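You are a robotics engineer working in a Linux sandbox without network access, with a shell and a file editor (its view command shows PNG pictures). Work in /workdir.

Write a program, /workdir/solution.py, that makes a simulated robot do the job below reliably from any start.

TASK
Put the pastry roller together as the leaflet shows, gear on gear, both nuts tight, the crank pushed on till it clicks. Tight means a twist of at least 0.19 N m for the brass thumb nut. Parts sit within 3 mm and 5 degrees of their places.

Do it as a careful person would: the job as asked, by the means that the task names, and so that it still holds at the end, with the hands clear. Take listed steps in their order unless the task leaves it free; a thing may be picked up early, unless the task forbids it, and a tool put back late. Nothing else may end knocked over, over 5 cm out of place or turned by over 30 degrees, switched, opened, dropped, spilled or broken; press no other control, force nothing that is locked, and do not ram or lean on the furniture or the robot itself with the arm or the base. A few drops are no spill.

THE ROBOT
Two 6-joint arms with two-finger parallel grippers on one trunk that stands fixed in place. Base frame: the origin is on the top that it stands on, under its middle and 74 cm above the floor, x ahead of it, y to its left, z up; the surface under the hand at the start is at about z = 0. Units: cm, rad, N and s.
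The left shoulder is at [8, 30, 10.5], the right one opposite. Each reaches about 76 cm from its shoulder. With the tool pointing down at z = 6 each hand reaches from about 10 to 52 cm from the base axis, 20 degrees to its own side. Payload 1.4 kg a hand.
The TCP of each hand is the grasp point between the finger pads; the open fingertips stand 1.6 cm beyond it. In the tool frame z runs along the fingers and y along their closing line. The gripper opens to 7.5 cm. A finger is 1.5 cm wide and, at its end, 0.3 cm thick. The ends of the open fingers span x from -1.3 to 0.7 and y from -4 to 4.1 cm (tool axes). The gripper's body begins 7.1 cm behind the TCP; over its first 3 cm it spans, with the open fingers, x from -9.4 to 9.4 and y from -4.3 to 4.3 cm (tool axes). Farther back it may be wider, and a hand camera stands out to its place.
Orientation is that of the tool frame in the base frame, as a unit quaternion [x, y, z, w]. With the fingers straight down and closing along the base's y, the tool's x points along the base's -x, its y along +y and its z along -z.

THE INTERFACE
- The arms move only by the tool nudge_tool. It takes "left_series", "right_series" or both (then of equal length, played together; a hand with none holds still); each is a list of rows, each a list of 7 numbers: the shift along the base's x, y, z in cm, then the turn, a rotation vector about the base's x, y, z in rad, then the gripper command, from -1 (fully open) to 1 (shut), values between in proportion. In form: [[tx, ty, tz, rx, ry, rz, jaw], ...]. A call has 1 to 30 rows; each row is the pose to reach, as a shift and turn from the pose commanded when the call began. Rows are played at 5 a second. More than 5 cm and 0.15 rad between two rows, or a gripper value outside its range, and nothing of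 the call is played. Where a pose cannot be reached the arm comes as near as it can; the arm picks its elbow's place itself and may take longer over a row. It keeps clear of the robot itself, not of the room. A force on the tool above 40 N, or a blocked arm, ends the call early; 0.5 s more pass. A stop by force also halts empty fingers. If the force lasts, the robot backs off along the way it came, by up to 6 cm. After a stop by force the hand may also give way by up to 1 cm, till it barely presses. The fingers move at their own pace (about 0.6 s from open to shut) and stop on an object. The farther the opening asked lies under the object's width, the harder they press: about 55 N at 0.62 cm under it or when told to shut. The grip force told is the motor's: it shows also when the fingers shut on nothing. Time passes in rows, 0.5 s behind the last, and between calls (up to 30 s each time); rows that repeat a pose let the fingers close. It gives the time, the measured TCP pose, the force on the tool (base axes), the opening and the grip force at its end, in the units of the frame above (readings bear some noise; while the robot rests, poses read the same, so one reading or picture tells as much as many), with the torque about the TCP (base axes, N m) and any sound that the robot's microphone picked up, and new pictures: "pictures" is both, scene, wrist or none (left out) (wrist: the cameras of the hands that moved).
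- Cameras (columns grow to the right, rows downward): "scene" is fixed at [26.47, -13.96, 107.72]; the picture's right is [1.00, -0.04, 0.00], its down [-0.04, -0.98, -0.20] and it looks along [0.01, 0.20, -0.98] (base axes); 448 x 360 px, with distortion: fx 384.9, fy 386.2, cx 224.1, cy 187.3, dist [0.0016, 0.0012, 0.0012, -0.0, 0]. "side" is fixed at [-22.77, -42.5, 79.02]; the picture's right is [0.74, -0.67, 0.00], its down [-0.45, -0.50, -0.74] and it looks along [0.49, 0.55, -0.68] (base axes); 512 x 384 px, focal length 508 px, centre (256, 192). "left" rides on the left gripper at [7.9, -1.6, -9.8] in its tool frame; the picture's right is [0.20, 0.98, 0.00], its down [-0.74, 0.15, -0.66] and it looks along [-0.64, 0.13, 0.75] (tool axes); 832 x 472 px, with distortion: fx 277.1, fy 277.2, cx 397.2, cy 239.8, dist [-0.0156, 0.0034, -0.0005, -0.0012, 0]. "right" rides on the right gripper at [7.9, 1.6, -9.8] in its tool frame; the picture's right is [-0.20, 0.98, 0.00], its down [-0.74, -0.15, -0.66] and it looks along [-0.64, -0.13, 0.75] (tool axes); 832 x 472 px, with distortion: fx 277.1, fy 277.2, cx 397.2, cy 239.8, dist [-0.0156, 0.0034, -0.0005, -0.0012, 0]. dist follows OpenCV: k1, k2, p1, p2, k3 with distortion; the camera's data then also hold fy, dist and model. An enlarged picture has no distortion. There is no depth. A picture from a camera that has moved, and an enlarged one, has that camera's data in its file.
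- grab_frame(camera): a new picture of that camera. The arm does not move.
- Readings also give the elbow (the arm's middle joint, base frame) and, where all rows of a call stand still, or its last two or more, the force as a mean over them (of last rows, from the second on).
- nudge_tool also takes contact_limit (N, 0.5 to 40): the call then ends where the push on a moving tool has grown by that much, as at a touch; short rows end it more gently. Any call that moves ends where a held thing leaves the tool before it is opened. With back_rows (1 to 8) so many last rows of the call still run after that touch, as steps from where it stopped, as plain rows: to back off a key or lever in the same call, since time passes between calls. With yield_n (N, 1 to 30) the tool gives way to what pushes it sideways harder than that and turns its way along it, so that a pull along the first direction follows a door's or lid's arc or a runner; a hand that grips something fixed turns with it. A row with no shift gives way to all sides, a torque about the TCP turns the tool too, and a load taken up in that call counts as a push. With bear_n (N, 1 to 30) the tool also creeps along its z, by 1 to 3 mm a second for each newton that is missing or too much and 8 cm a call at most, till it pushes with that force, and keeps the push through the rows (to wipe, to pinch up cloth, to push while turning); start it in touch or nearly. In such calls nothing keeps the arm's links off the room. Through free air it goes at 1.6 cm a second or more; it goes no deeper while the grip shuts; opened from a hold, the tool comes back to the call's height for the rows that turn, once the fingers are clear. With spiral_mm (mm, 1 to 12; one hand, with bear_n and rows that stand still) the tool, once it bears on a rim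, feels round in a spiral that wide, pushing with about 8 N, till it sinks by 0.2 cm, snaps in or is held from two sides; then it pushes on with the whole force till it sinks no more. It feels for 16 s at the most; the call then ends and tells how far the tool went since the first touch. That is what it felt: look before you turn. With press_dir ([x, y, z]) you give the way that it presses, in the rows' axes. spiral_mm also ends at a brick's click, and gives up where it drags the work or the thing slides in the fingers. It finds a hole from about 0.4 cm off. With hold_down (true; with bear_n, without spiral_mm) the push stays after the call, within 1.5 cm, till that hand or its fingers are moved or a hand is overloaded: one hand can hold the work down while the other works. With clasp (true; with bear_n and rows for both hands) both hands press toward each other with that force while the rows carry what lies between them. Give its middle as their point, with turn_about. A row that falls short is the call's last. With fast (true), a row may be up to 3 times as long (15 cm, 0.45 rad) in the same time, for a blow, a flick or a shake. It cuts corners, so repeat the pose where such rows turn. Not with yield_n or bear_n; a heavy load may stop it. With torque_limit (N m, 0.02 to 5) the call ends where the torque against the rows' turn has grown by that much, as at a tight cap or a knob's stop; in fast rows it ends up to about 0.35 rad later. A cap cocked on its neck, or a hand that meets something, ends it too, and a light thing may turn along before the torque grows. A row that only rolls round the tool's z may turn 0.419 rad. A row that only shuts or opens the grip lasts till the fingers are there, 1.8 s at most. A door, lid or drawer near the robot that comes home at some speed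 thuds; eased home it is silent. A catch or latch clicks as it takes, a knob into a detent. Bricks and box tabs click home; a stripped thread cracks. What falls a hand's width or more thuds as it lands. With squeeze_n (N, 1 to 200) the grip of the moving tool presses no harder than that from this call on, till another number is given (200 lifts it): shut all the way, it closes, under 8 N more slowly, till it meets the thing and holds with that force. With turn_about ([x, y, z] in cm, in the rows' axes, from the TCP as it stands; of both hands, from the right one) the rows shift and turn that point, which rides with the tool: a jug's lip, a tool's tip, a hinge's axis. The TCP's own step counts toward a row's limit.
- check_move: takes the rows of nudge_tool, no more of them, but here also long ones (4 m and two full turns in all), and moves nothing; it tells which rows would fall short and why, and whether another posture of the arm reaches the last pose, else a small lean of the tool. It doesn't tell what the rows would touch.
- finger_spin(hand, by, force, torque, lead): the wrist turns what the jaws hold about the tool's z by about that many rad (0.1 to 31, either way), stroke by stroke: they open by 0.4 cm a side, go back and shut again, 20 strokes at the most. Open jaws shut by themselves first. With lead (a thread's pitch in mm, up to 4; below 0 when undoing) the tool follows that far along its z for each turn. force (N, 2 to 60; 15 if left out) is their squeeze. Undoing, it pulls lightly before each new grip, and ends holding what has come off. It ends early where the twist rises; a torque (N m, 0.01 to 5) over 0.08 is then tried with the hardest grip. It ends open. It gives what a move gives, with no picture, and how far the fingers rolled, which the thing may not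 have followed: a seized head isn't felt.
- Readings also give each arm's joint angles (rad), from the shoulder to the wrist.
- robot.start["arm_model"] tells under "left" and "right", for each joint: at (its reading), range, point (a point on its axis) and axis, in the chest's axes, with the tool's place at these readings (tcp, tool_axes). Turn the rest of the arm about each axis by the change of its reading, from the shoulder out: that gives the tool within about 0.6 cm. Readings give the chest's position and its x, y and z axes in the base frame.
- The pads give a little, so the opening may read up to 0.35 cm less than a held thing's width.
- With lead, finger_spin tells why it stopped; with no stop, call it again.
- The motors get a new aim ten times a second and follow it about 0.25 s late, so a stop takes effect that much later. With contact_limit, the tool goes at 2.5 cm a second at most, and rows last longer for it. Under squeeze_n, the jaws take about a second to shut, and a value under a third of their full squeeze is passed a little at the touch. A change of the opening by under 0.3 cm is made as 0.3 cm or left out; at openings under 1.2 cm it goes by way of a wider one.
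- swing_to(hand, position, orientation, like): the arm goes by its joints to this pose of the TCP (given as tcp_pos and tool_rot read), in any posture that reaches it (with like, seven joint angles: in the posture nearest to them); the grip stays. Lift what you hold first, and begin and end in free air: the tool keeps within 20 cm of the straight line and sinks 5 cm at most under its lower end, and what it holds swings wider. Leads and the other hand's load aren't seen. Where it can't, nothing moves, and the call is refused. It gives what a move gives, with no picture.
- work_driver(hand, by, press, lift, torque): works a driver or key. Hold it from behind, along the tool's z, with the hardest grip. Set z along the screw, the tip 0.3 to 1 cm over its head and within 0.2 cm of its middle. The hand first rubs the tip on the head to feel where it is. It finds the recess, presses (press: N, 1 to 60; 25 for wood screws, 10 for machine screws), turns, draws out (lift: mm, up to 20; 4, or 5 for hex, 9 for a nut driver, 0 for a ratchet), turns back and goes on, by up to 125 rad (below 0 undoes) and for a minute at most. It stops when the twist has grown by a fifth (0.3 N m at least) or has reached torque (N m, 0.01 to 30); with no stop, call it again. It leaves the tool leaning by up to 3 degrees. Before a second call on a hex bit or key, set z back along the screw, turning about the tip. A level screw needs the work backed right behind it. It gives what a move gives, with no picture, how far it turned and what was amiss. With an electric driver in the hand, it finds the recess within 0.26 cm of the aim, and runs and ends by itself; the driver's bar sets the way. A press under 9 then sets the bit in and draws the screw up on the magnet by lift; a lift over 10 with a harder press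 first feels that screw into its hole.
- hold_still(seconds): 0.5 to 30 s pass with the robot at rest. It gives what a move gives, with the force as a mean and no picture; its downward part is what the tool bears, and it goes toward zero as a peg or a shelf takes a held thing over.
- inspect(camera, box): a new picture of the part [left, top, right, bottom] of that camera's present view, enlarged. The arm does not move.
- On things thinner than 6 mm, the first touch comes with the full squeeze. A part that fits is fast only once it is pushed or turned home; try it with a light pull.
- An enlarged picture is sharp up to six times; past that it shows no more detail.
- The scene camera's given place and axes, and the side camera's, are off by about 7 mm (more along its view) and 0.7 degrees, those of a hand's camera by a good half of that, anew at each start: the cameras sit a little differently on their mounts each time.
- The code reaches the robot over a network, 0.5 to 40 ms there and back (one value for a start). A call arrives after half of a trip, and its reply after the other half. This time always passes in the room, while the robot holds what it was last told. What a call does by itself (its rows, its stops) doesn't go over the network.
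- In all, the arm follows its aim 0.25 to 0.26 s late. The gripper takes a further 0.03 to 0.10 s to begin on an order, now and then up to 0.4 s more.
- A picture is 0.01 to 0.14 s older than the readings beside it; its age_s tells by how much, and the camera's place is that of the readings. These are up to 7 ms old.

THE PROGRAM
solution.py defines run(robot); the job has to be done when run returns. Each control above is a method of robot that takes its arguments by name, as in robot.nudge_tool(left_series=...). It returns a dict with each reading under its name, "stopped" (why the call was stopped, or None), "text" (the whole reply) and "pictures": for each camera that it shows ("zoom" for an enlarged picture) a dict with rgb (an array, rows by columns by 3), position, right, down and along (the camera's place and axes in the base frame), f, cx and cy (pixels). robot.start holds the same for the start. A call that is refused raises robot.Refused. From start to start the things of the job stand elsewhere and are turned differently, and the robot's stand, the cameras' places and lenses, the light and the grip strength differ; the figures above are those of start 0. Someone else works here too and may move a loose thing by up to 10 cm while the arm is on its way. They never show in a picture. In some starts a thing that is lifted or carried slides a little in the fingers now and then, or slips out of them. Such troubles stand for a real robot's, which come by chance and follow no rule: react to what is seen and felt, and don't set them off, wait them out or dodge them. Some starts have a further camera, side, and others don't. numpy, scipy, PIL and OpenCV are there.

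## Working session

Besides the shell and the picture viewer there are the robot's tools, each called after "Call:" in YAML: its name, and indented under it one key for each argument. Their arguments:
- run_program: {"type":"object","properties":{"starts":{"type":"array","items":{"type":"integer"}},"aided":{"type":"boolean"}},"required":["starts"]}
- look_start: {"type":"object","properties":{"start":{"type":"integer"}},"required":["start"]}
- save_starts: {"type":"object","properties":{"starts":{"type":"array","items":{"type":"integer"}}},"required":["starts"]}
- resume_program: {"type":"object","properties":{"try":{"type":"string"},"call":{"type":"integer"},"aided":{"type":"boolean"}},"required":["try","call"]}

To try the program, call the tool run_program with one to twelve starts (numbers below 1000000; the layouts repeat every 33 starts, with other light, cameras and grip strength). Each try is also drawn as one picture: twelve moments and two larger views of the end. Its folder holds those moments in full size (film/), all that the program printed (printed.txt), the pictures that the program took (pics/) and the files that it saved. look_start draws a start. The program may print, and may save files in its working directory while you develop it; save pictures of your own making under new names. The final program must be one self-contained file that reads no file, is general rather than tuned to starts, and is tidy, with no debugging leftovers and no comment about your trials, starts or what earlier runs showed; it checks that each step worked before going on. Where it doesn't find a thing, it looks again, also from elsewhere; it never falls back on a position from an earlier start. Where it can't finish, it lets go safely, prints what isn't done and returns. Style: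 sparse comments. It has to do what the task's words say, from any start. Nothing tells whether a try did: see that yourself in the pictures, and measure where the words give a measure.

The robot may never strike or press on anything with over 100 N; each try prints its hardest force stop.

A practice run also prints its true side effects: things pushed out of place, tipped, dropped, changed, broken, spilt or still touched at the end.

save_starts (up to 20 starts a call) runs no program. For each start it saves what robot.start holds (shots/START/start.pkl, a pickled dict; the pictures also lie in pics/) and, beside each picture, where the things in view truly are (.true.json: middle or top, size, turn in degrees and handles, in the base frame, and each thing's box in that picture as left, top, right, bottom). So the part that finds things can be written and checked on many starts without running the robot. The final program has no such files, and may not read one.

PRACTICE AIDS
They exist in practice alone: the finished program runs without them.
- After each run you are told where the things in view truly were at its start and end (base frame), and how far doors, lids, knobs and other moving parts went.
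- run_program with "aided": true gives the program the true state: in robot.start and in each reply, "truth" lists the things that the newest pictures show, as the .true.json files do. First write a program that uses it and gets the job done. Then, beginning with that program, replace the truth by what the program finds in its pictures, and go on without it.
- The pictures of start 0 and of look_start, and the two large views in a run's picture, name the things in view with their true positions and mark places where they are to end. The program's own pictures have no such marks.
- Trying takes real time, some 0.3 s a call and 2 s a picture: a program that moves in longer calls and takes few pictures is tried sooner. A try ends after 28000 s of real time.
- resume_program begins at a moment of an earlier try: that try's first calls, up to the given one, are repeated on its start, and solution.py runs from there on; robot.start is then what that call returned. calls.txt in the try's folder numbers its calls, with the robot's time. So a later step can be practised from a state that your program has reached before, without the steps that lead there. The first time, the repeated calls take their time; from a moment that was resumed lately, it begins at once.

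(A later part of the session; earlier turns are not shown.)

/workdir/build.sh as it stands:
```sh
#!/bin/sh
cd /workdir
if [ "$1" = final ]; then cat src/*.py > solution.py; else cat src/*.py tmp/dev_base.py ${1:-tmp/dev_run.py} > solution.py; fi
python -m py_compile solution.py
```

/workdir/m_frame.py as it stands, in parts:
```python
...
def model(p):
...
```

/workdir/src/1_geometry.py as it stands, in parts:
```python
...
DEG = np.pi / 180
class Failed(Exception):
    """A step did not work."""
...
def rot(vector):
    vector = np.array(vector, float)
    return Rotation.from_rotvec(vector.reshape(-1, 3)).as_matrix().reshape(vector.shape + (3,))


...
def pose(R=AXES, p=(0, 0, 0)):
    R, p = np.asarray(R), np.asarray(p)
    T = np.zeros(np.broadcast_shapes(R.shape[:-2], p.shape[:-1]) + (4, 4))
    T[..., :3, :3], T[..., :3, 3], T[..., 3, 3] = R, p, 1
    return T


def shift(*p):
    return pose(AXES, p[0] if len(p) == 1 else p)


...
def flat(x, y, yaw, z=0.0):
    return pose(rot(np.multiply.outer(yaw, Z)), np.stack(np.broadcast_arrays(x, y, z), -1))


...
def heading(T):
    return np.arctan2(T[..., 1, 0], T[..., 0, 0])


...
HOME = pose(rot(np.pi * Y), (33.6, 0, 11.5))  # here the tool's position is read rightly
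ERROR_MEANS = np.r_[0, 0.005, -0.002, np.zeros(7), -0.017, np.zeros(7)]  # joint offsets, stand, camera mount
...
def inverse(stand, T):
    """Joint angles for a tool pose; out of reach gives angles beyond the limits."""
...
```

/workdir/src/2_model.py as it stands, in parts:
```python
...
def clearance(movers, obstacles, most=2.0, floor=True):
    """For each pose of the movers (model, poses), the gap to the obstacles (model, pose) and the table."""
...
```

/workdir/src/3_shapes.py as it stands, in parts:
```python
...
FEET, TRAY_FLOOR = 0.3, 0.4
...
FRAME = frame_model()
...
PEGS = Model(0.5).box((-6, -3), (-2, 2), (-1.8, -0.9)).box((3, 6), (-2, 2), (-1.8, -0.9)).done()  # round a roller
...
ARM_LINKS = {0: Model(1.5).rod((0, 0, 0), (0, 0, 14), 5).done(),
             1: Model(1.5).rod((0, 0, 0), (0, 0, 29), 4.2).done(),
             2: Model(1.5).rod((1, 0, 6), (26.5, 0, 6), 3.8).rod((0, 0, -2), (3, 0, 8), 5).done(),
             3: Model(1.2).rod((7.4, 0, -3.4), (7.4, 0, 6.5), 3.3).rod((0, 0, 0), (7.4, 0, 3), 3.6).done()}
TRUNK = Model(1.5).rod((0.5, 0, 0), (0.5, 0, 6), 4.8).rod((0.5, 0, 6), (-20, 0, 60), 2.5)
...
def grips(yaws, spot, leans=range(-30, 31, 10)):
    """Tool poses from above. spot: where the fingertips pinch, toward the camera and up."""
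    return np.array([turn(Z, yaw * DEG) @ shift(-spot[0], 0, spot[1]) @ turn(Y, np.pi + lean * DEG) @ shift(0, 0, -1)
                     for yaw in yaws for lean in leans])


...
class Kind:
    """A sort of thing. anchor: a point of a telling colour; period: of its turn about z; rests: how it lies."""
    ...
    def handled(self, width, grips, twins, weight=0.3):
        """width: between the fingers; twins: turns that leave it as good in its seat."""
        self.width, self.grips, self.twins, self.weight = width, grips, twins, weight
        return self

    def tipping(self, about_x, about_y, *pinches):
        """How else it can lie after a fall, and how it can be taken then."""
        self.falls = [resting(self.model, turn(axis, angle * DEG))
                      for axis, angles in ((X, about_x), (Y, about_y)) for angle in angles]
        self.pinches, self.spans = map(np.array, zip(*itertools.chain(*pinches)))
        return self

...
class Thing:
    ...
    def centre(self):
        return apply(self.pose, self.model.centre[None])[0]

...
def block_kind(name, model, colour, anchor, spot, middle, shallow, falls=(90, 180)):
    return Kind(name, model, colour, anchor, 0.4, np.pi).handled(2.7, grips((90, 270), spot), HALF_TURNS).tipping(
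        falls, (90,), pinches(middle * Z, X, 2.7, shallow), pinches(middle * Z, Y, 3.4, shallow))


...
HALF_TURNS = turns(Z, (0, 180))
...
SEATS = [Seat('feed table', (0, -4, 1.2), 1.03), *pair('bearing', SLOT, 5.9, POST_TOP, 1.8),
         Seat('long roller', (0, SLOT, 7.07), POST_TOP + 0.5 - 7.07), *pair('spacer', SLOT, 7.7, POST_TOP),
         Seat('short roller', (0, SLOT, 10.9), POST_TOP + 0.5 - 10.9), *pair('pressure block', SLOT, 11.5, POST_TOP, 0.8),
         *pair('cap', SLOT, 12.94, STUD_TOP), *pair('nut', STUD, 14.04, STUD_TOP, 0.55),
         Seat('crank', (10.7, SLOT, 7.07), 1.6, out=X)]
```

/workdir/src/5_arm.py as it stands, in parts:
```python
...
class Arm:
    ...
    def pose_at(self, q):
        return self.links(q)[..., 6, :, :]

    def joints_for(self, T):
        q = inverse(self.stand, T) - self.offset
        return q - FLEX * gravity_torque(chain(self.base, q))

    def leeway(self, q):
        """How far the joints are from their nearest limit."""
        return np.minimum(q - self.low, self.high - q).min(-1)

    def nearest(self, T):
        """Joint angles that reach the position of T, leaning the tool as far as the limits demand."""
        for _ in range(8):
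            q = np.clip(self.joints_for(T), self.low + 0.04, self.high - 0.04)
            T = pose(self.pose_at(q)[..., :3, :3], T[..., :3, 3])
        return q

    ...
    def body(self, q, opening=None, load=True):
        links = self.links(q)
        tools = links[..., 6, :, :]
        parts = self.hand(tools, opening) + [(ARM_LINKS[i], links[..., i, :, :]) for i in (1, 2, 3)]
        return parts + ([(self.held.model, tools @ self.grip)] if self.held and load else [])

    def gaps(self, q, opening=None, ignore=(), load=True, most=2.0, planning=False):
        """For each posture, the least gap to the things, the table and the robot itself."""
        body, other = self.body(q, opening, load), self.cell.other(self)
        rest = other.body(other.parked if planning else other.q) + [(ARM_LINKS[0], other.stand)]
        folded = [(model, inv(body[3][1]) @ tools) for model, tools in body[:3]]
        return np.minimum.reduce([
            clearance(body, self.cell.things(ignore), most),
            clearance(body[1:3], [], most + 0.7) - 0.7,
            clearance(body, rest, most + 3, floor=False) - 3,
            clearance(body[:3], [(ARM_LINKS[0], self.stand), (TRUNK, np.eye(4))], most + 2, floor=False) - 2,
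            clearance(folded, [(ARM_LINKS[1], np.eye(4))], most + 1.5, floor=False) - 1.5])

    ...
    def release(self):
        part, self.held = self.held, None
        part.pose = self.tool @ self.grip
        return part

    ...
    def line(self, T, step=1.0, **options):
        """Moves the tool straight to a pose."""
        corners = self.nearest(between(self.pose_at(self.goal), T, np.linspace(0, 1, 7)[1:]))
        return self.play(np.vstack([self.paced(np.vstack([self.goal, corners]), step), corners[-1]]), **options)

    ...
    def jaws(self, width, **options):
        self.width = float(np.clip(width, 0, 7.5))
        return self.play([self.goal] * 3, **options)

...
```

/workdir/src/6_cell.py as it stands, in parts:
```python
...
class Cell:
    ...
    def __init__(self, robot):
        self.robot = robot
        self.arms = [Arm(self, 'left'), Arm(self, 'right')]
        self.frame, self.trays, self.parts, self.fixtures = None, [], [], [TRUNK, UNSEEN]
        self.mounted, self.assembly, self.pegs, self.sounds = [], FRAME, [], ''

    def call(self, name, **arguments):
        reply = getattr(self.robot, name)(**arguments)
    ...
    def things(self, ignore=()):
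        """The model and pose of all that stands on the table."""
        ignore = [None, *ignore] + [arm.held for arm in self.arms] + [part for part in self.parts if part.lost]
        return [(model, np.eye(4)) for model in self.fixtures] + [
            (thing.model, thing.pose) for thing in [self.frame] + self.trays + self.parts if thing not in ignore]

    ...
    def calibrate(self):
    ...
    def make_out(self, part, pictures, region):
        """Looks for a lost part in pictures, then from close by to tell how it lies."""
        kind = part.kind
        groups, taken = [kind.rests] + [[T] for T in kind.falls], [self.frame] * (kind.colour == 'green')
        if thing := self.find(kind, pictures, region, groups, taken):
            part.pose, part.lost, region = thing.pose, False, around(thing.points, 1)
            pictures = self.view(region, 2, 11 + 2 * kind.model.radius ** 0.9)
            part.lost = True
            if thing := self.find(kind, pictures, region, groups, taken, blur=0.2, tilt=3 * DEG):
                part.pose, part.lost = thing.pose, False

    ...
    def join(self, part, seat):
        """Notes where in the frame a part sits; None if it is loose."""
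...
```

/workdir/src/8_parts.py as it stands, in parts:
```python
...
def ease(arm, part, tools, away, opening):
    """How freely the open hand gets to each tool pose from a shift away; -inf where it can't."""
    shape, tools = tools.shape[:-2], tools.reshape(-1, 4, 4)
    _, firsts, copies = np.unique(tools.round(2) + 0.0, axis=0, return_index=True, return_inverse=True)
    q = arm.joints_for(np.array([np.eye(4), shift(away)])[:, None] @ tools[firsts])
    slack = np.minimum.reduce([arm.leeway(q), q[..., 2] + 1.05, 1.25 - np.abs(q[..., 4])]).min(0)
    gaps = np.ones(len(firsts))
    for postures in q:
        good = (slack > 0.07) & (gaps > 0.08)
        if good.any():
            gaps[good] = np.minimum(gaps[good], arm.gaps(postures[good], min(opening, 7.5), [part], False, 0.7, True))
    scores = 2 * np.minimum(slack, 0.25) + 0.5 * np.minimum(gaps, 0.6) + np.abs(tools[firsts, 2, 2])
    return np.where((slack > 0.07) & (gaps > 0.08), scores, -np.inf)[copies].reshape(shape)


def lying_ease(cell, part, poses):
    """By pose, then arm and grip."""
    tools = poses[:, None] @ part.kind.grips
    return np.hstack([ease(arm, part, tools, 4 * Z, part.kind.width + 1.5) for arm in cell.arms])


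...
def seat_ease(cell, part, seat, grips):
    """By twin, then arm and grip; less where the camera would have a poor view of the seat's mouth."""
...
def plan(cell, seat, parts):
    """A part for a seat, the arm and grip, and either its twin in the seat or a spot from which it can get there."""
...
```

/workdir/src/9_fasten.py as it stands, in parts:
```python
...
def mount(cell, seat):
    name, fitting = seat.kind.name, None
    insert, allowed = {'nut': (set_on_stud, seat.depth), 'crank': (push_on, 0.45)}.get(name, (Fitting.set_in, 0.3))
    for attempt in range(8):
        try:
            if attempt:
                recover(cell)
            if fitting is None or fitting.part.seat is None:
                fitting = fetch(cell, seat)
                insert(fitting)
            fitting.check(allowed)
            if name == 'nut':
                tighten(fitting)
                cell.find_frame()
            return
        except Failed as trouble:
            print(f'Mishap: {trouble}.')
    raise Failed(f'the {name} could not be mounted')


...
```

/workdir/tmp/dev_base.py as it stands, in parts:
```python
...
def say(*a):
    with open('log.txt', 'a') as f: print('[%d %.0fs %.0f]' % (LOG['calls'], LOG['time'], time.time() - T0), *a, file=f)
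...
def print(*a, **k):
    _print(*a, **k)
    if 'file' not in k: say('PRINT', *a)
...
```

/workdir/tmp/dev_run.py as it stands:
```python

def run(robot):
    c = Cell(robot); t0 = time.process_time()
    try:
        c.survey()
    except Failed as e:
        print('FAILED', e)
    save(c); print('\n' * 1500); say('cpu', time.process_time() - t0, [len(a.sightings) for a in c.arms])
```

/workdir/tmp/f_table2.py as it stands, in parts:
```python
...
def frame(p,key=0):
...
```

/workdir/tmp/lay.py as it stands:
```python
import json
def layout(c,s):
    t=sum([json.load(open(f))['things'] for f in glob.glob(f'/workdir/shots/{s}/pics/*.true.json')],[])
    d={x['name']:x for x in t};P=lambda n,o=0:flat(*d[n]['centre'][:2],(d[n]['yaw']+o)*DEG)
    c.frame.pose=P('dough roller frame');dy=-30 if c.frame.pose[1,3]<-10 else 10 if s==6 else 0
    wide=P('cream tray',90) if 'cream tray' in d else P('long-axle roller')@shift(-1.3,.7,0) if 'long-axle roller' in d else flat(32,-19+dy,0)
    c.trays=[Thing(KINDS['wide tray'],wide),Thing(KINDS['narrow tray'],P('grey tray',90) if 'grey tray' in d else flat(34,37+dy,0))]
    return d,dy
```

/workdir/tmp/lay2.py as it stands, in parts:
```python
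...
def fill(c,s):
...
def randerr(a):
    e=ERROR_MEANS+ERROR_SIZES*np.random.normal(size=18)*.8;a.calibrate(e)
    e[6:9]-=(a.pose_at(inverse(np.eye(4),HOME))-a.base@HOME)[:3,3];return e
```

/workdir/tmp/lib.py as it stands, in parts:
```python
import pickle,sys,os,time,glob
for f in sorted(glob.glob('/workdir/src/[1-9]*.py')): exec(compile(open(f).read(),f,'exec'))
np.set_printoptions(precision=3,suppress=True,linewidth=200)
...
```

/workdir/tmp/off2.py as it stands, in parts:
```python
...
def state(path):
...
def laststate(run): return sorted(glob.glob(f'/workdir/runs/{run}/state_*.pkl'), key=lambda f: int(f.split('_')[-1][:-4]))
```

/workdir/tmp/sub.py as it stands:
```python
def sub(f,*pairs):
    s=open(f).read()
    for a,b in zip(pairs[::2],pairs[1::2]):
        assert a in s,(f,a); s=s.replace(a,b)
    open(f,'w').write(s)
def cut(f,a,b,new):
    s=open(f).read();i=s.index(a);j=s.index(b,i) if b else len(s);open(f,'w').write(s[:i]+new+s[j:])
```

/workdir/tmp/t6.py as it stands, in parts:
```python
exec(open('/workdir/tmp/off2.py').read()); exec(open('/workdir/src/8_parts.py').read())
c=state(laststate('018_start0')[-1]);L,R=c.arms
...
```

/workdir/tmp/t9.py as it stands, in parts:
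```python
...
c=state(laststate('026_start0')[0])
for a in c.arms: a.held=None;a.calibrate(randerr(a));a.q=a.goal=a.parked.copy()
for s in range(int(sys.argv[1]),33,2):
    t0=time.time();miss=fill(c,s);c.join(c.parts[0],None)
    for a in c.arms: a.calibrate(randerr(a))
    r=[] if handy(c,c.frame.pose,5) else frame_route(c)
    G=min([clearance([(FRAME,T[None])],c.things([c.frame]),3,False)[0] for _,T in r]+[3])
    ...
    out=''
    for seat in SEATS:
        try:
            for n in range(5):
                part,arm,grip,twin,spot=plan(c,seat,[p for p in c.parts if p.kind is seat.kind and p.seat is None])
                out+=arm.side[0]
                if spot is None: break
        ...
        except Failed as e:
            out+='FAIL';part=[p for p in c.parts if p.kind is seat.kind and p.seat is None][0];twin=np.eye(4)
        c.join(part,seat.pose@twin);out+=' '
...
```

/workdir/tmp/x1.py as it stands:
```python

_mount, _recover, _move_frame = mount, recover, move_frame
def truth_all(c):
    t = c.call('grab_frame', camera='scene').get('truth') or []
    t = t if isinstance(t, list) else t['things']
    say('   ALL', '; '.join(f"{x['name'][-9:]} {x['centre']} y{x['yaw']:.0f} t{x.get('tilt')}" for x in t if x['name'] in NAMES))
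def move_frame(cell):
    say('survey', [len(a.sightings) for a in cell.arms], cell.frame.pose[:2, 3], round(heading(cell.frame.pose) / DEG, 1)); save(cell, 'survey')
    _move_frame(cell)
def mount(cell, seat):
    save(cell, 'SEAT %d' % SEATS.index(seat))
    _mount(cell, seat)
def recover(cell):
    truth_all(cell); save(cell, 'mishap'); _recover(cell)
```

```bash
cd /workdir/tmp; cat lay2.py | head -40; python - <<'E'
from sub import *
sub('t9.py', "    for a in c.arms: a.calibrate(randerr(a))\n", "    c.pegs=[(PEGS,p.pose) for p in c.parts if 'roller' in p.kind.name]\n    for a in c.arms:\n        e=randerr(a)\n        if len(sys.argv)>3: e[3]=float(sys.argv[3]);a.calibrate(e);e[6:9]-=(a.pose_at(inverse(np.eye(4),HOME))-a.base@HOME)[:3,3]\n        a.calibrate(e)\n")
E
export OMP_NUM_THREADS=1; (timeout 560 python t9.py 0 1.5 0.12 > o0.txt 2>&1 &) ; timeout 560 python t9.py 1 1.5 0.12 > o1.txt 2>&1; sleep 5; cat o0.txt o1.txt | sort -n
```

```text
exec(open('/workdir/tmp/lay.py').read())
def things(s):
    t=sum([json.load(open(f))['things'] for f in glob.glob(f'/workdir/shots/{s}/pics/*.true.json')],[]);o=[]
    for x in t:
        if not any(y['name']==x['name'] and y['centre']==x['centre'] for y in o): o.append(x)
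    return o
NM={'brass bearing':('bearing',0),'spacer block':('spacer',0),'pressure block':('pressure block',0),'long-axle roller':('long roller',90),'short-axle roller':('short roller',90),'feed table':('feed table',0),'cheek cap':('cap',0),'crank':('crank',-90),'brass thumb nut':('nut',0)}
def mk(x):
    n,o=NM[x['name']];k=KINDS[n];T=flat(0,0,(x['yaw']+o)*DEG,.4)@k.rests[0]
    T[:2,3]=np.array(x['centre'][:2])-T[:2,:3]@k.model.centre;return Thing(k,T)
def fill(c,s):
    d,dy=layout(c,s);c.parts=[mk(x) for x in things(s) if x['name'] in NM];miss=[]
    for x in things(0):
        if x['name'] in NM:
            p=mk(x);two=p.kind.name in TRAYS['narrow tray']
            if two: p.pose=c.trays[1].pose@inv(flat(34.5,37,0))@p.pose if abs(wrap(heading(c.trays[1].pose)))<1 else c.trays[1].pose@inv(flat(34.5,37,np.pi))@p.pose
            else: p.pose=shift(0,dy,0)@p.pose
            same=[q for q in c.parts if q.kind is p.kind]
            if len(same)<1+two and not any(norm(q.centre-p.centre)<2.5 for q in same): c.parts.append(p);miss.append(p.kind.name[:4])
    return miss

def randerr(a):
    e=ERROR_MEANS+ERROR_SIZES*np.random.normal(size=18)*.8;a.calibrate(e)
    e[6:9]-=(a.pose_at(inverse(np.eye(4),HOME))-a.base@HOME)[:3,3];return e
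0 [32. 13.] 64 23 gap 1.3 r l l l l ll l l ll l l l180 l176 rl  0 8
1 [19.  2.] 7 15 gap 1.9 r l lr r l ll r lr lr l l l167 l171 r  0 8
2 [26. 10.] 37 0 gap 3.0 r l l r l ll l l ll l l l168 l172 rl  0 6
3 [27.  8.] 54 16 gap 2.9 r lr l r l ll r l ll l l l171 l167 rl  0 9
4 [27.  8.] 45 28 gap 1.7 r l l l lr ll l lr ll l l l168 l167 rl  0 11
5 [ 27. -22.] -47 0 gap 3.0 r r r r r r r r r r lr r168 r176 rr  0 5
6 [34. 19.] 62 9 gap 1.9 r l l l l l l l l l l l168 l168 rl  0 3
7 [ 33. -21.] 109 9 gap 1.6 r r r r r r r r r r r r168 r168 rl  0 4
8 [32. 10.] 46 9 gap 1.7 r lr l l l ll l l ll l l l168 l171 rl  0 8
9 [34. 10.] 56 17 gap 1.6 r l l rl l ll l l ll l l l172 l172 rl  0 10
10 [23.  6.] 15 11 gap 2.6 r l l rl l ll l lr ll l l l159 l167 rl  0 9
11 [20.  2.] 17 17 gap 1.7 r lr lr l l ll r l ll l l l168 l168 rl  0 9
12 [ 34. -18.] 125 9 gap 1.6 r r lr r r r r r lr r r r168 r164 rl  0 7
13 [28.  9.] 28 11 gap 1.4 r l lr l lr ll l lr FAIL l l l163 l167 rl  0 12
14 [20.  3.] 4 20 gap 1.1 r l lr l lr lr r lr lr l l l163 l168 r  1 9
15 [ 30. -21.] -52 2 gap 2.8 r r r r r r r r r r lr r160 r156 rr  0 5
16 [30.  7.] 50 6 gap 2.2 r lr l l l ll l lr ll l l l176 l180 rl  0 10
17 [27.  9.] 38 10 gap 2.4 r lr l l l ll l lr ll l l l164 l168 rl  0 10
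18 [ 33. -19.] 110 6 gap 2.1 r r r r r r r r r r r r160 r164 rl  0 3
19 [29. 10.] 39 15 gap 1.4 r l l l l ll l lr ll l l l168 l168 rl  0 8
20 [ 25. -18.] -40 6 gap 2.0 r r r r r r r r r r r r164 r168 rr  0 4
21 [30. 10.] 59 19 gap 1.4 r l l l l ll l ll FAIL l l l171 l167 rl  0 9
22 [34. 11.] 57 8 gap 2.1 r l l l l ll l l ll l l l164 l168 rl  0 6
23 [32. 10.] 49 5 gap 1.9 r lr l l l ll l l ll l l l176 l180 rl  0 8
24 [33. 11.] 71 23 gap 1.6 r l l rl l ll rl l ll l l l163 l167 rl  0 12
25 [17.  3.] 9 23 gap 1.6 r l l r l ll r l ll l l l172 l176 r  0 6
26 [31.  9.] 63 0 gap 3.0 r l l rl l ll l l ll l l l176 l171 rl  0 8
27 [ 26. -21.] -48 0 gap 3.0 r r r r r r r r r r r r160 r167 rr  0 3
28 [32.  9.] 64 27 gap 1.6 r l l rl l ll l l ll l l l164 l167 rl  0 10
29 [ 27. -20.] -44 2 gap 1.9 r r r r r r r r r r r r171 r171 rr  0 3
30 [35. 11.] 61 8 gap 2.3 r l l l l ll l l ll l l l172 l172 rl  0 6
31 [29. 10.] 41 8 gap 1.8 r lr l l l ll l ll FAIL l l l164 l164 rl  0 10
```

```bash
cd /workdir/tmp; python - <<'E'
from sub import *
sub('t9.py', "            out+='FAIL';", "            ps=[p for p in c.parts if p.kind is seat.kind and p.seat is None];ps[0].lost=False;print(seat.kind.name,'take',np.vstack([lying_ease(c,p,p.pose[None]) for p in ps]).round(1),'seat',seat_ease(c,ps[0],seat,seat.kind.grips).round(1))\n            out+='FAIL';", "for s in range(int(sys.argv[1]),33,2):", "for s in (eval(sys.argv[1]) if ',' in sys.argv[1] else range(int(sys.argv[1]),33,2)):")
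E
export OMP_NUM_THREADS=1; python t9.py 13,21,31,13,21,31,32 1.5 0.12
```

```text
pressure block take [[-inf -inf -inf -inf -inf -inf -inf -inf -inf -inf -inf -inf -inf -inf -inf -inf -inf -inf -inf -inf -inf -inf -inf -inf -inf -inf -inf -inf]] seat [[-inf -inf -inf -inf -inf -inf -inf -inf  0.   1.5 -inf -inf -inf -inf -inf -inf -inf -inf -inf -inf -inf -inf -inf -inf -inf -inf -inf -inf]
 [-inf  0.   1.5 -inf -inf -inf -inf -inf -inf -inf -inf -inf -inf -inf -inf -inf -inf -inf -inf -inf -inf -inf -inf -inf -inf -inf -inf -inf]]
13 [30.  9.] 34 11 gap 1.4 r lr l l l ll l ll FAIL l l l167 l168 rl  0 10
pressure block take [[-inf -inf -inf -inf -inf -inf -inf -inf -inf -inf -inf -inf -inf -inf -inf -inf -inf -inf -inf -inf -inf -inf -inf -inf -inf -inf -inf -inf]] seat [[-inf -inf -inf -inf -inf -inf -inf -inf  0.   0.1  1.3 -inf -inf -inf -inf -inf -inf -inf -inf -inf -inf -inf -inf -inf -inf -inf -inf -inf]
 [-inf  0.   0.1  1.3 -inf -inf -inf -inf -inf -inf -inf -inf -inf -inf -inf -inf -inf -inf -inf -inf -inf -inf -inf -inf -inf -inf -inf -inf]]
21 [31.  9.] 61 19 gap 1.4 r l l l l ll l ll FAIL l l l171 l171 rl  0 9
pressure block take [[-inf -inf -inf -inf -inf -inf -inf -inf -inf -inf -inf -inf -inf -inf -inf -inf -inf -inf -inf -inf -inf -inf -inf -inf -inf -inf -inf -inf]] seat [[-inf -inf -inf -inf -inf -inf -inf -inf  0.   0.1  1.3 -inf -inf -inf -inf -inf -inf -inf -inf -inf -inf -inf -inf -inf -inf -inf -inf -inf]
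 [-inf  0.   0.1  1.3 -inf -inf -inf -inf -inf -inf -inf -inf -inf -inf -inf -inf -inf -inf -inf -inf -inf -inf -inf -inf -inf -inf -inf -inf]]
31 [27. 11.] 42 8 gap 1.8 r l l l l ll l l FAIL l l l168 l168 rl  0 6
13 [27. 10.] 37 11 gap 2.0 r lr l rl l ll l lr ll l l l164 l164 rl  0 10
pressure block take [[-inf -inf -inf -inf -inf -inf -inf -inf -inf -inf -inf -inf -inf -inf -inf -inf -inf -inf -inf -inf -inf -inf -inf -inf -inf -inf -inf -inf]] seat [[-inf -inf -inf -inf -inf -inf -inf -inf  0.   1.6 -inf -inf -inf -inf -inf -inf -inf -inf -inf -inf -inf -inf -inf -inf -inf -inf -inf -inf]
 [-inf  0.   1.6 -inf -inf -inf -inf -inf -inf -inf -inf -inf -inf -inf -inf -inf -inf -inf -inf -inf -inf -inf -inf -inf -inf -inf -inf -inf]]
21 [31. 11.] 52 19 gap 1.4 r lr l l l ll l l FAIL l l l168 l171 rl  0 9
pressure block take [[-inf -inf -inf -inf -inf -inf -inf -inf -inf -inf -inf -inf -inf -inf -inf -inf -inf -inf -inf -inf -inf -inf -inf -inf -inf -inf -inf -inf]] seat [[-inf -inf -inf -inf -inf -inf -inf -inf  0.   0.1 -inf -inf -inf -inf -inf -inf -inf -inf -inf -inf -inf -inf -inf -inf -inf -inf -inf -inf]
 [-inf  0.   0.1 -inf -inf -inf -inf -inf -inf -inf -inf -inf -inf -inf -inf -inf -inf -inf -inf -inf -inf -inf -inf -inf -inf -inf -inf -inf]]
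31 [28.  9.] 55 6 gap 2.1 r lr l rl l ll l ll FAIL l l l168 l164 rl  0 11
32 [29.  7.] 31 6 gap 2.7 r l lr l l ll l lr ll l l l171 l172 rl  0 9
```

```bash
cd /workdir/tmp; cat > q1.py <<'E'
exec(open('/workdir/tmp/off2.py').read()); exec(open('/workdir/tmp/lay2.py').read())
for r in ('031_start28','031_start20'):
    c=state(laststate(r)[0]); print([a.errors[6:9] for a in c.arms])
c=state(laststate('026_start0')[0])
for s in range(33):
  fill(c,s);c.join(c.parts[0],None)
  p=min([p for p in c.parts if p.kind.name=='pressure block'],key=lambda p:p.centre[0])
  if p.centre[0]>23.5: continue
  c.parts=[p]; c.frame.pose=flat(30,5,0,FEET)
  for off in (0,.06,.12):
    for a in c.arms:
        a.held=None;a.q=a.goal=a.parked.copy()
        e=ERROR_MEANS.copy();e[3]=off;a.calibrate(e);e[6:9]-=(a.pose_at(inverse(np.eye(4),HOME))-a.base@HOME)[:3,3];a.calibrate(e)
    a=c.arms[0]
    q=a.joints_for(p.pose@p.kind.grips); k=a.leeway(q)>0
    print(s,p.centre[:2],round(heading(p.pose)/DEG),off,a.stand[0,3].round(1),'q2',q[k,2].round(2),'gaps',a.gaps(q,4.2,[p],False,0.7,True)[k].round(1))
E
python q1.py
```

```text
[array([-0.459,  0.281, -0.147]), array([ 2.862, -0.49 , -0.429])]
[array([ 2.567,  0.02 , -0.592]), array([ 0.881, -0.549, -0.274])]
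1 [23.  31.7] -91 0 6.2 q2 [1.16 1.04 0.91 0.79 0.66 0.54 0.42] gaps [-5.4 -4.3 -2.7 -1.2  0.4  0.5  0.4]
1 [23.  31.7] -91 0.06 7.7 q2 [1.17 1.06 0.94 0.83 0.71 0.6  0.49] gaps [-6.6 -5.7 -4.1 -2.3 -0.7  0.5  0.4]
1 [23.  31.7] -91 0.12 9.1 q2 [1.17 1.07 0.96 0.86 0.75 0.64 0.54] gaps [-6.2 -6.  -4.1 -3.3 -1.7 -0.5  0.4]
4 [22.7 29.7] -90 0 6.2 q2 [1.17 1.05 0.92 0.8  0.68 0.56 0.44] gaps [-5.4 -4.4 -2.9 -1.3  0.3  0.5  0.4]
4 [22.7 29.7] -90 0.06 7.7 q2 [1.18 1.07 0.95 0.84 0.72 0.61 0.5 ] gaps [-6.2 -5.6 -4.2 -2.4 -0.8  0.3  0.4]
4 [22.7 29.7] -90 0.12 9.1 q2 [1.17 1.08 0.97 0.87 0.76 0.66 0.56] gaps [-6.4 -5.9 -4.6 -3.4 -1.8 -0.5  0.4]
5 [23.2  1.6] -92 0 6.2 q2 [ 0.51  0.41  0.3   0.19  0.06 -0.07 -0.21  0.41  0.51  0.59  0.66] gaps [-1.1 -1.  -0.9 -0.5 -0.5 -0.6 -0.6 -1.  -0.9 -0.9 -0.8]
5 [23.2  1.6] -92 0.06 7.7 q2 [ 0.51  0.43  0.33  0.22  0.11 -0.02 -0.14  0.42  0.51  0.59  0.65] gaps [-1.1 -1.  -0.9 -0.5 -0.5 -0.6 -0.6 -1.  -0.9 -0.9 -0.8]
5 [23.2  1.6] -92 0.12 9.1 q2 [ 0.52  0.44  0.35  0.25  0.14  0.03 -0.08  0.34  0.44  0.52  0.59  0.64] gaps [-1.1 -1.  -0.9 -0.5 -0.5 -0.6 -0.6 -1.1 -1.  -0.9 -0.9 -0.8]
7 [23.1  0.7] -92 0 6.2 q2 [ 0.47  0.37  0.27  0.15  0.03 -0.11 -0.25  0.37  0.47  0.55  0.62] gaps [-1.  -1.  -1.  -0.5 -0.5 -0.6 -0.6 -1.  -0.7 -0.8 -0.7]
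7 [23.1  0.7] -92 0.06 7.7 q2 [ 0.48  0.39  0.29  0.19  0.07 -0.05 -0.18  0.39  0.48  0.55  0.61] gaps [-1.  -1.  -1.  -0.5 -0.5 -0.6 -0.6 -1.  -0.7 -0.8 -0.7]
7 [23.1  0.7] -92 0.12 9.1 q2 [ 0.48  0.4   0.31  0.22  0.11 -0.   -0.12  0.31  0.4   0.48  0.55  0.6 ] gaps [-1.  -1.  -1.  -0.5 -0.5 -0.6 -0.6 -1.  -1.  -0.7 -0.8 -0.7]
8 [23.2 30.3] -90 0 6.2 q2 [1.16 1.04 0.91 0.78 0.66 0.53 0.42] gaps [-5.2 -4.1 -2.5 -1.   0.6  0.5  0.4]
8 [23.2 30.3] -90 0.06 7.7 q2 [1.17 1.06 0.94 0.82 0.7  0.59 0.48] gaps [-6.5 -5.4 -3.9 -2.1 -0.5  0.5  0.4]
8 [23.2 30.3] -90 0.12 9.1 q2 [1.17 1.07 0.96 0.85 0.75 0.64 0.54] gaps [-6.7 -6.2 -4.2 -3.2 -1.5 -0.3  0.4]
9 [22.7 31.4] -94 0 6.2 q2 [1.17 1.05 0.92 0.8  0.68 0.56 0.44] gaps [-5.7 -4.6 -3.  -1.4  0.1  0.5  0.4]
9 [22.7 31.4] -94 0.06 7.7 q2 [1.17 1.06 0.95 0.84 0.72 0.61 0.5 ] gaps [-6.7 -6.  -4.1 -2.6 -1.   0.3  0.4]
9 [22.7 31.4] -94 0.12 9.1 q2 [1.17 1.07 0.97 0.87 0.76 0.66 0.56] gaps [-6.2 -6.  -4.3 -3.6 -2.  -0.7  0.2]
11 [23.  30.3] -91 0 6.2 q2 [1.17 1.04 0.92 0.79 0.66 0.54 0.43] gaps [-5.4 -4.3 -2.8 -1.2  0.4  0.4  0.4]
11 [23.  30.3] -91 0.06 7.7 q2 [1.17 1.06 0.94 0.83 0.71 0.6  0.49] gaps [-6.8 -5.7 -4.1 -2.3 -0.7  0.4  0.4]
11 [23.  30.3] -91 0.12 9.1 q2 [1.17 1.07 0.97 0.86 0.75 0.65 0.54] gaps [-6.8 -6.2 -4.5 -3.4 -1.7 -0.5  0.4]
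13 [22.4 30.6] -90 0 6.2 q2 [1.17 1.05 0.93 0.81 0.69 0.57 0.45] gaps [-6.  -4.9 -3.4 -1.7 -0.   0.5  0.4]
13 [22.4 30.6] -90 0.06 7.7 q2 [1.18 1.07 0.96 0.85 0.73 0.62 0.51] gaps [-6.7 -6.2 -4.3 -2.8 -1.2 -0.   0.4]
13 [22.4 30.6] -90 0.12 9.1 q2 [1.18 1.08 0.98 0.88 0.77 0.67 0.57] gaps [-6.7 -6.4 -4.8 -3.9 -2.2 -0.9  0.1]
14 [23.2 30.2] -92 0 6.2 q2 [1.16 1.04 0.91 0.78 0.66 0.53 0.42] gaps [-5.3 -4.2 -2.6 -1.   0.6  0.5  0.4]
14 [23.2 30.2] -92 0.06 7.7 q2 [1.17 1.06 0.94 0.82 0.7  0.59 0.48] gaps [-6.7 -5.6 -4.  -2.2 -0.6  0.5  0.4]
14 [23.2 30.2] -92 0.12 9.1 q2 [1.17 1.07 0.96 0.85 0.75 0.64 0.54] gaps [-6.5 -6.2 -4.3 -3.3 -1.6 -0.3  0.4]
15 [22.9  0.8] -94 0 6.2 q2 [ 0.49  0.39  0.28  0.16  0.03 -0.11 -0.26  0.39  0.49  0.58  0.65] gaps [-0.9 -0.9 -0.9 -0.5 -0.5 -0.6 -0.6 -0.9 -0.8 -0.9 -0.7]
15 [22.9  0.8] -94 0.06 7.7 q2 [ 0.5   0.4   0.3   0.19  0.07 -0.06 -0.19  0.4   0.5   0.58  0.64] gaps [-0.9 -0.9 -0.9 -0.5 -0.5 -0.6 -0.6 -0.9 -0.8 -0.9 -0.7]
15 [22.9  0.8] -94 0.12 9.1 q2 [ 0.5   0.41  0.32  0.22  0.11 -0.01 -0.13  0.41  0.5   0.57  0.63] gaps [-0.9 -0.9 -0.9 -0.5 -0.5 -0.6 -0.6 -0.9 -0.8 -0.9 -0.7]
18 [23.2 -0.8] -91 0 6.2 q2 [ 0.4   0.31  0.2   0.09 -0.04 -0.17 -0.32  0.3   0.4   0.48  0.54] gaps [-0.8 -0.8 -0.8 -0.4 -0.5 -0.6 -0.6 -0.6 -0.7 -0.6 -0.6]
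18 [23.2 -0.8] -91 0.06 7.7 q2 [ 0.41  0.32  0.23  0.12  0.01 -0.11 -0.25  0.22  0.32  0.41  0.48  0.54] gaps [-0.8 -0.8 -0.8 -0.4 -0.5 -0.6 -0.6 -0.6 -0.6 -0.7 -0.6 -0.6]
18 [23.2 -0.8] -91 0.12 9.1 q2 [ 0.41  0.33  0.25  0.15  0.05 -0.06 -0.18  0.24  0.33  0.41  0.47  0.52] gaps [-0.8 -0.8 -0.8 -0.4 -0.5 -0.6 -0.6 -0.6 -0.6 -0.7 -0.6 -0.6]
20 [23.2 -0.4] -90 0 6.2 q2 [ 0.41  0.32  0.22  0.11 -0.01 -0.14 -0.28  0.32  0.41  0.49  0.55] gaps [-0.8 -0.8 -0.8 -0.4 -0.5 -0.6 -0.6 -0.8 -0.7 -0.7 -0.6]
20 [23.2 -0.4] -90 0.06 7.7 q2 [ 0.42  0.34  0.24  0.14  0.03 -0.09 -0.21  0.24  0.33  0.42  0.49  0.54] gaps [-0.8 -0.8 -0.8 -0.4 -0.5 -0.6 -0.6 -0.8 -0.8 -0.7 -0.7 -0.6]
20 [23.2 -0.4] -90 0.12 9.1 q2 [ 0.42  0.35  0.26  0.17  0.07 -0.04 -0.15  0.26  0.35  0.42  0.48  0.53] gaps [-0.8 -0.8 -0.8 -0.4 -0.5 -0.6 -0.6 -0.8 -0.8 -0.7 -0.7 -0.6]
21 [22.6 30.6] -95 0 6.2 q2 [1.17 1.05 0.93 0.8  0.68 0.56 0.45] gaps [-5.8 -4.7 -3.2 -1.6  0.   0.5  0.4]
21 [22.6 30.6] -95 0.06 7.7 q2 [1.18 1.07 0.96 0.84 0.73 0.62 0.51] gaps [-6.6 -6.1 -4.3 -2.7 -1.1  0.1  0.4]
21 [22.6 30.6] -95 0.12 9.1 q2 [1.17 1.08 0.98 0.87 0.77 0.66 0.56] gaps [-6.7 -6.  -4.5 -3.7 -2.1 -0.9  0.1]
25 [23.  31.2] -92 0 6.2 q2 [1.16 1.04 0.91 0.79 0.66 0.54 0.43] gaps [-5.4 -4.3 -2.8 -1.2  0.3  0.5  0.4]
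25 [23.  31.2] -92 0.06 7.7 q2 [1.17 1.06 0.94 0.83 0.71 0.6  0.49] gaps [-6.8 -5.7 -4.1 -2.4 -0.8  0.4  0.4]
25 [23.  31.2] -92 0.12 9.1 q2 [1.17 1.07 0.97 0.86 0.75 0.65 0.54] gaps [-6.3 -6.  -4.2 -3.4 -1.8 -0.6  0.3]
27 [22.7 -0.6] -88 0 6.2 q2 [ 0.39  0.31  0.22  0.12  0.01 -0.11 -0.24  0.22  0.31  0.39  0.46  0.51] gaps [-0.7 -0.7 -0.7 -0.6 -0.5 -0.6 -0.6 -0.7 -0.7 -0.8 -0.6 -0.6]
27 [22.7 -0.6] -88 0.06 7.7 q2 [ 0.4   0.33  0.25  0.16  0.06 -0.05 -0.17  0.24  0.33  0.4   0.46  0.5 ] gaps [-0.7 -0.7 -0.7 -0.6 -0.5 -0.6 -0.6 -0.7 -0.7 -0.8 -0.6 -0.6]
27 [22.7 -0.6] -88 0.12 9.1 q2 [ 0.4   0.34  0.26  0.18  0.09 -0.01 -0.11  0.17  0.26  0.34  0.4   0.46  0.49] gaps [-0.7 -0.7 -0.7 -0.6 -0.5 -0.6 -0.6 -0.8 -0.7 -0.7 -0.8 -0.6 -0.6]
31 [22.3 30.8] -94 0 6.2 q2 [1.17 1.06 0.93 0.81 0.69 0.57 0.46] gaps [-6.1 -5.  -3.5 -1.8 -0.2  0.5  0.4]
31 [22.3 30.8] -94 0.06 7.7 q2 [1.18 1.07 0.96 0.85 0.74 0.63 0.52] gaps [-6.5 -6.4 -4.3 -3.  -1.3 -0.1  0.4]
31 [22.3 30.8] -94 0.12 9.1 q2 [1.17 1.08 0.98 0.88 0.78 0.68 0.58] gaps [-6.8 -6.  -4.8 -4.  -2.4 -1.1 -0.1]
32 [22.8 31.8] -93 0 6.2 q2 [1.16 1.04 0.92 0.79 0.67 0.55 0.43] gaps [-5.5 -4.4 -2.9 -1.3  0.2  0.5  0.4]
32 [22.8 31.8] -93 0.06 7.7 q2 [1.17 1.06 0.95 0.83 0.72 0.61 0.5 ] gaps [-6.7 -5.8 -4.1 -2.4 -0.9  0.4  0.4]
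32 [22.8 31.8] -93 0.12 9.1 q2 [1.17 1.07 0.97 0.86 0.76 0.65 0.55] gaps [-6.2 -6.  -4.3 -3.5 -1.9 -0.6  0.3]
```

```bash
cd /workdir/tmp; cat > ed.py <<'E'
from sub import *
S='/workdir/src/'
sub(S+'3_shapes.py', """    return Kind(name, model, colour, anchor, 0.4, np.pi).handled(2.7, grips((90, 270), spot), HALF_TURNS).tipping(
""", """    holds = grips((90, 270), spot, range(-30, 41, 10))
    return Kind(name, model, colour, anchor, 0.4, np.pi).handled(2.7, holds, HALF_TURNS).tipping(
""")
sub('t9.py', "print(seat.kind.name,'take',np.vstack([lying_ease(c,p,p.pose[None]) for p in ps]).round(1),'seat',seat_ease(c,ps[0],seat,seat.kind.grips).round(1))", "print(seat.kind.name,'take',np.isfinite(np.vstack([lying_ease(c,p,p.pose[None]) for p in ps])).sum(),'seat',np.isfinite(seat_ease(c,ps[0],seat,seat.kind.grips)).sum())")
E
python ed.py; export OMP_NUM_THREADS=1; (python t9.py 13,21,31,13,21,31,32,4,9 1.5 0.12 > o0.txt &); python t9.py 13,21,31,32,4,9,5,15,20,27 1.5 0.16; cat o0.txt;  python t9.py 0 1.5 -0.12 | grep -B1 FAIL
```

```text
pressure block take 0 seat 4
13 [31.  9.] 42 11 gap 2.2 r lr l l lr ll l lr FAIL l l l168 l168 rl  0 13
pressure block take 0 seat 4
21 [35. 12.] 70 19 gap 1.4 r l l l l ll rl ll FAIL l l l156 l159 rl  0 11
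pressure block take 0 seat 4
31 [32. 10.] 62 7 gap 2.2 r l l rl l ll l ll FAIL l l l164 l159 rl  0 11
pressure block take 0 seat 4
32 [30.  8.] 32 6 gap 2.7 r lr l r l ll l lr FAIL l l l164 l160 rl  0 10
spacer take 0 seat 12
pressure block take 0 seat 8
4 [17.  2.] 9 27 gap 1.2 r lr lr r lr FAIL r lr FAIL l l l156 l160 r  0 13
pressure block take 0 seat 4
9 [30. 10.] 63 18 gap 1.8 r l l rl l ll rl ll FAIL l l l159 l159 rl  0 13
5 [ 27. -20.] -44 0 gap 3.0 r r r r r r r r r r lr r164 r168 rr  0 5
15 [ 27. -19.] -52 3 gap 2.5 r r r r r r r r r r r r156 r160 rr  0 3
20 [ 22. -16.] -23 5 gap 1.5 r r r r r r r r r r r r156 r164 rr  0 3
27 [ 26. -22.] -45 0 gap 3.0 r r r r r r r r r r lr r151 r160 rr  0 5
13 [29. 10.] 39 11 gap 2.0 r lr l l l ll l lr ll l l l164 l164 rl  0 10
21 [31. 11.] 50 21 gap 1.3 r lr l l l ll l l ll l l l164 l164 rl  0 9
pressure block take 0 seat 4
31 [29.  9.] 59 7 gap 2.2 r l l r l ll rl ll FAIL l l l167 l159 rl  0 10
13 [27.  9.] 32 11 gap 2.0 r l l rl l ll l ll ll l l l168 l168 rl  0 9
21 [35.  9.] 57 19 gap 1.4 r l l l l ll l l ll l l l168 l168 rl  0 7
pressure block take 0 seat 6
31 [29.  7.] 64 7 gap 2.2 r l l rl l ll rl ll FAIL l l l163 l167 rl  0 13
32 [27.  8.] 42 6 gap 2.7 r lr l l l ll l l ll l l l160 l160 rl  0 8
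4 [28. 10.] 53 28 gap 1.7 r l l l lr ll l lr ll l l l172 l164 rl  0 12
9 [24. 13.] -126 17 gap 1.8 r l l r l ll r l ll l l l172 l168 r  0 5
```

```bash
cd /workdir/tmp; cat > ed.py <<'E'
from sub import *
S='/workdir/src/'
sub(S+'5_arm.py', """        return np.minimum.reduce([
            clearance(body, self.cell.things(ignore), most),""", """        own, spare = [(ARM_LINKS[0], self.stand), (TRUNK, np.eye(4))], 1.5 * self.cell.caution
        return np.minimum.reduce([
            clearance(body, self.cell.things(ignore), most),""",
"""            clearance(body[:3], [(ARM_LINKS[0], self.stand), (TRUNK, np.eye(4))], most + 2, floor=False) - 2,
            clearance(folded, [(ARM_LINKS[1], np.eye(4))], most + 1.5, floor=False) - 1.5])""",
"""            clearance(body[:3], own, most + 2, floor=False) - 0.5 - spare,
            clearance(folded, [(ARM_LINKS[1], np.eye(4))], most + 1.5, floor=False) - spare])""")
sub(S+'6_cell.py', "self.sounds = [], FRAME, [], ''\n", "self.sounds = [], FRAME, [], ''\n        self.caution = 1.0  # scales the margins of a grip; less once no grip was found\n")
sub(S+'8_parts.py', """    gaps = np.ones(len(firsts))
    for postures in q:
        good = (slack > 0.07) & (gaps > 0.08)
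""", """    gaps, least = np.ones(len(firsts)), 0.075 * arm.cell.caution
    for postures in q:
        good = (slack > least) & (gaps > least)
""", "np.where((slack > 0.07) & (gaps > 0.08), scores", "np.where((slack > least) & (gaps > least), scores",
"""            part.lost = True
            raise Failed(f'no hand can bring""", """            part.lost, cell.caution = True, cell.caution / 2
            raise Failed(f'no hand can bring""",
"""            part.lost = True
            raise Failed(f'the {part.kind.name} could not be turned""", """            part.lost, cell.caution = True, cell.caution / 2
            raise Failed(f'the {part.kind.name} could not be turned""")
sub(S+'9_fasten.py', "    name, fitting = seat.kind.name, None\n", "    name, fitting, cell.caution = seat.kind.name, None, 1.0\n")
sub('t9.py', """                part,arm,grip,twin,spot=plan(c,seat,[p for p in c.parts if p.kind is seat.kind and p.seat is None])
""", """                for k in range(4):
                    for p in c.parts: p.lost=False
                    try: part,arm,grip,twin,spot=plan(c,seat,[p for p in c.parts if p.kind is seat.kind and p.seat is None]);break
                    except Failed:
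                        out+='!'
                        if k==3: raise
""", "    for seat in SEATS:\n", "    for seat in SEATS:\n        c.caution=1\n")
E
python ed.py; export OMP_NUM_THREADS=1; (python t9.py 13,21,31,13,21,31,32,4,9 1.5 0.12 > o0.txt &); python t9.py 13,21,31,32,4,9 1.5 0.16; sleep 20; cat o0.txt
```

```text
13 [28.  8.] 24 11 gap 1.4 r lr l l lr ll l lr !ll l l l159 l167 rl  0 13
21 [33.  9.] 55 17 gap 1.4 r l l l l ll l ll !ll l l l164 l164 rl  0 11
31 [32.  7.] 57 7 gap 2.2 l lr l rl l ll l ll !ll l l l156 l160 rl  0 14
32 [28.  6.] 25 6 gap 2.7 r lr l rl l ll l lr !lr l l l167 l168 rl  0 13
4 [33. 12.] 61 31 gap 1.5 r l l l l ll rl ll !ll l l l168 l164 rl  0 15
9 [34. 10.] 62 13 gap 2.0 r l l rl l ll l ll !ll l l l164 l164 rl  0 13
13 [27.  9.] 34 11 gap 1.4 r l l l lr ll l lr !ll l l l164 l168 rl  0 12
21 [26. 12.] -124 17 gap 1.4 r l l r l ll l l ll l l l176 l172 r  0 6
31 [23.  9.] 39 8 gap 1.8 r l l l l ll l l !ll l l l168 l167 rl  0 8
13 [27.  7.] 27 11 gap 1.4 r l lr l l ll l ll ll l l l167 l171 rl  0 10
21 [33. 12.] 64 17 gap 1.4 r l l l l ll l ll !ll l l l172 l172 rl  0 11
31 [27.  8.] 54 8 gap 1.8 r lr l r l ll ll lr !ll l l l176 l171 rl  0 13
32 [26.  6.] 38 6 gap 2.7 r lr l r l ll l lr ll l l l172 l167 rl  0 10
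4 [31.  8.] 53 29 gap 1.5 r lr l l l ll l l ll l l l168 l172 rl  0 10
9 [30. 12.] 69 17 gap 1.8 r l l rr l ll rl l !ll l l l171 l163 rl  0 14
```

```bash
cd /workdir; cat > tmp/x2.py <<'E'
_pick = pick
RND = {}
def pick(cell, arm, part, grip, width):
    _pick(cell, arm, part, grip, width)
    r = RND.setdefault('r', np.random.default_rng(int(abs(cell.robot.start['left_tcp_pos'][2]) * 1000)))
    if getattr(part, 'tested', False): return
    part.tested = True
    if r.random() > 0.35: return
    big = part.model.radius > 4.5
    tilt = r.uniform(0, 10) if big else r.uniform(15, 50)
    axis = rot(r.uniform(0, 6.3) * Z) @ X
    T = shift(0, 0, r.uniform(0, 1 if big else 3)) @ arm.tool
    for k in range(30):
        G = pose(rot(axis * tilt * DEG) @ T[:3, :3], T[:3, 3]); q = arm.nearest(G)
        if arm.gaps(np.linspace(arm.goal, q, 6)).min() > 0.5:
            arm.line(G, 1.5); break
        axis = rot(r.uniform(0, 6.3) * Z) @ X; tilt *= .95
    say('TESTDROP', part.kind.name, (arm.tool @ arm.grip)[2, :], )
    arm.release().lost = True
    arm.jaws(width + 2); arm.jaws(width + 2)
    raise Failed('test drop')
E
cat tmp/x1.py tmp/x2.py > tmp/x3.py; ./build.sh tmp/x3.py
```

```text
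(no output)
```

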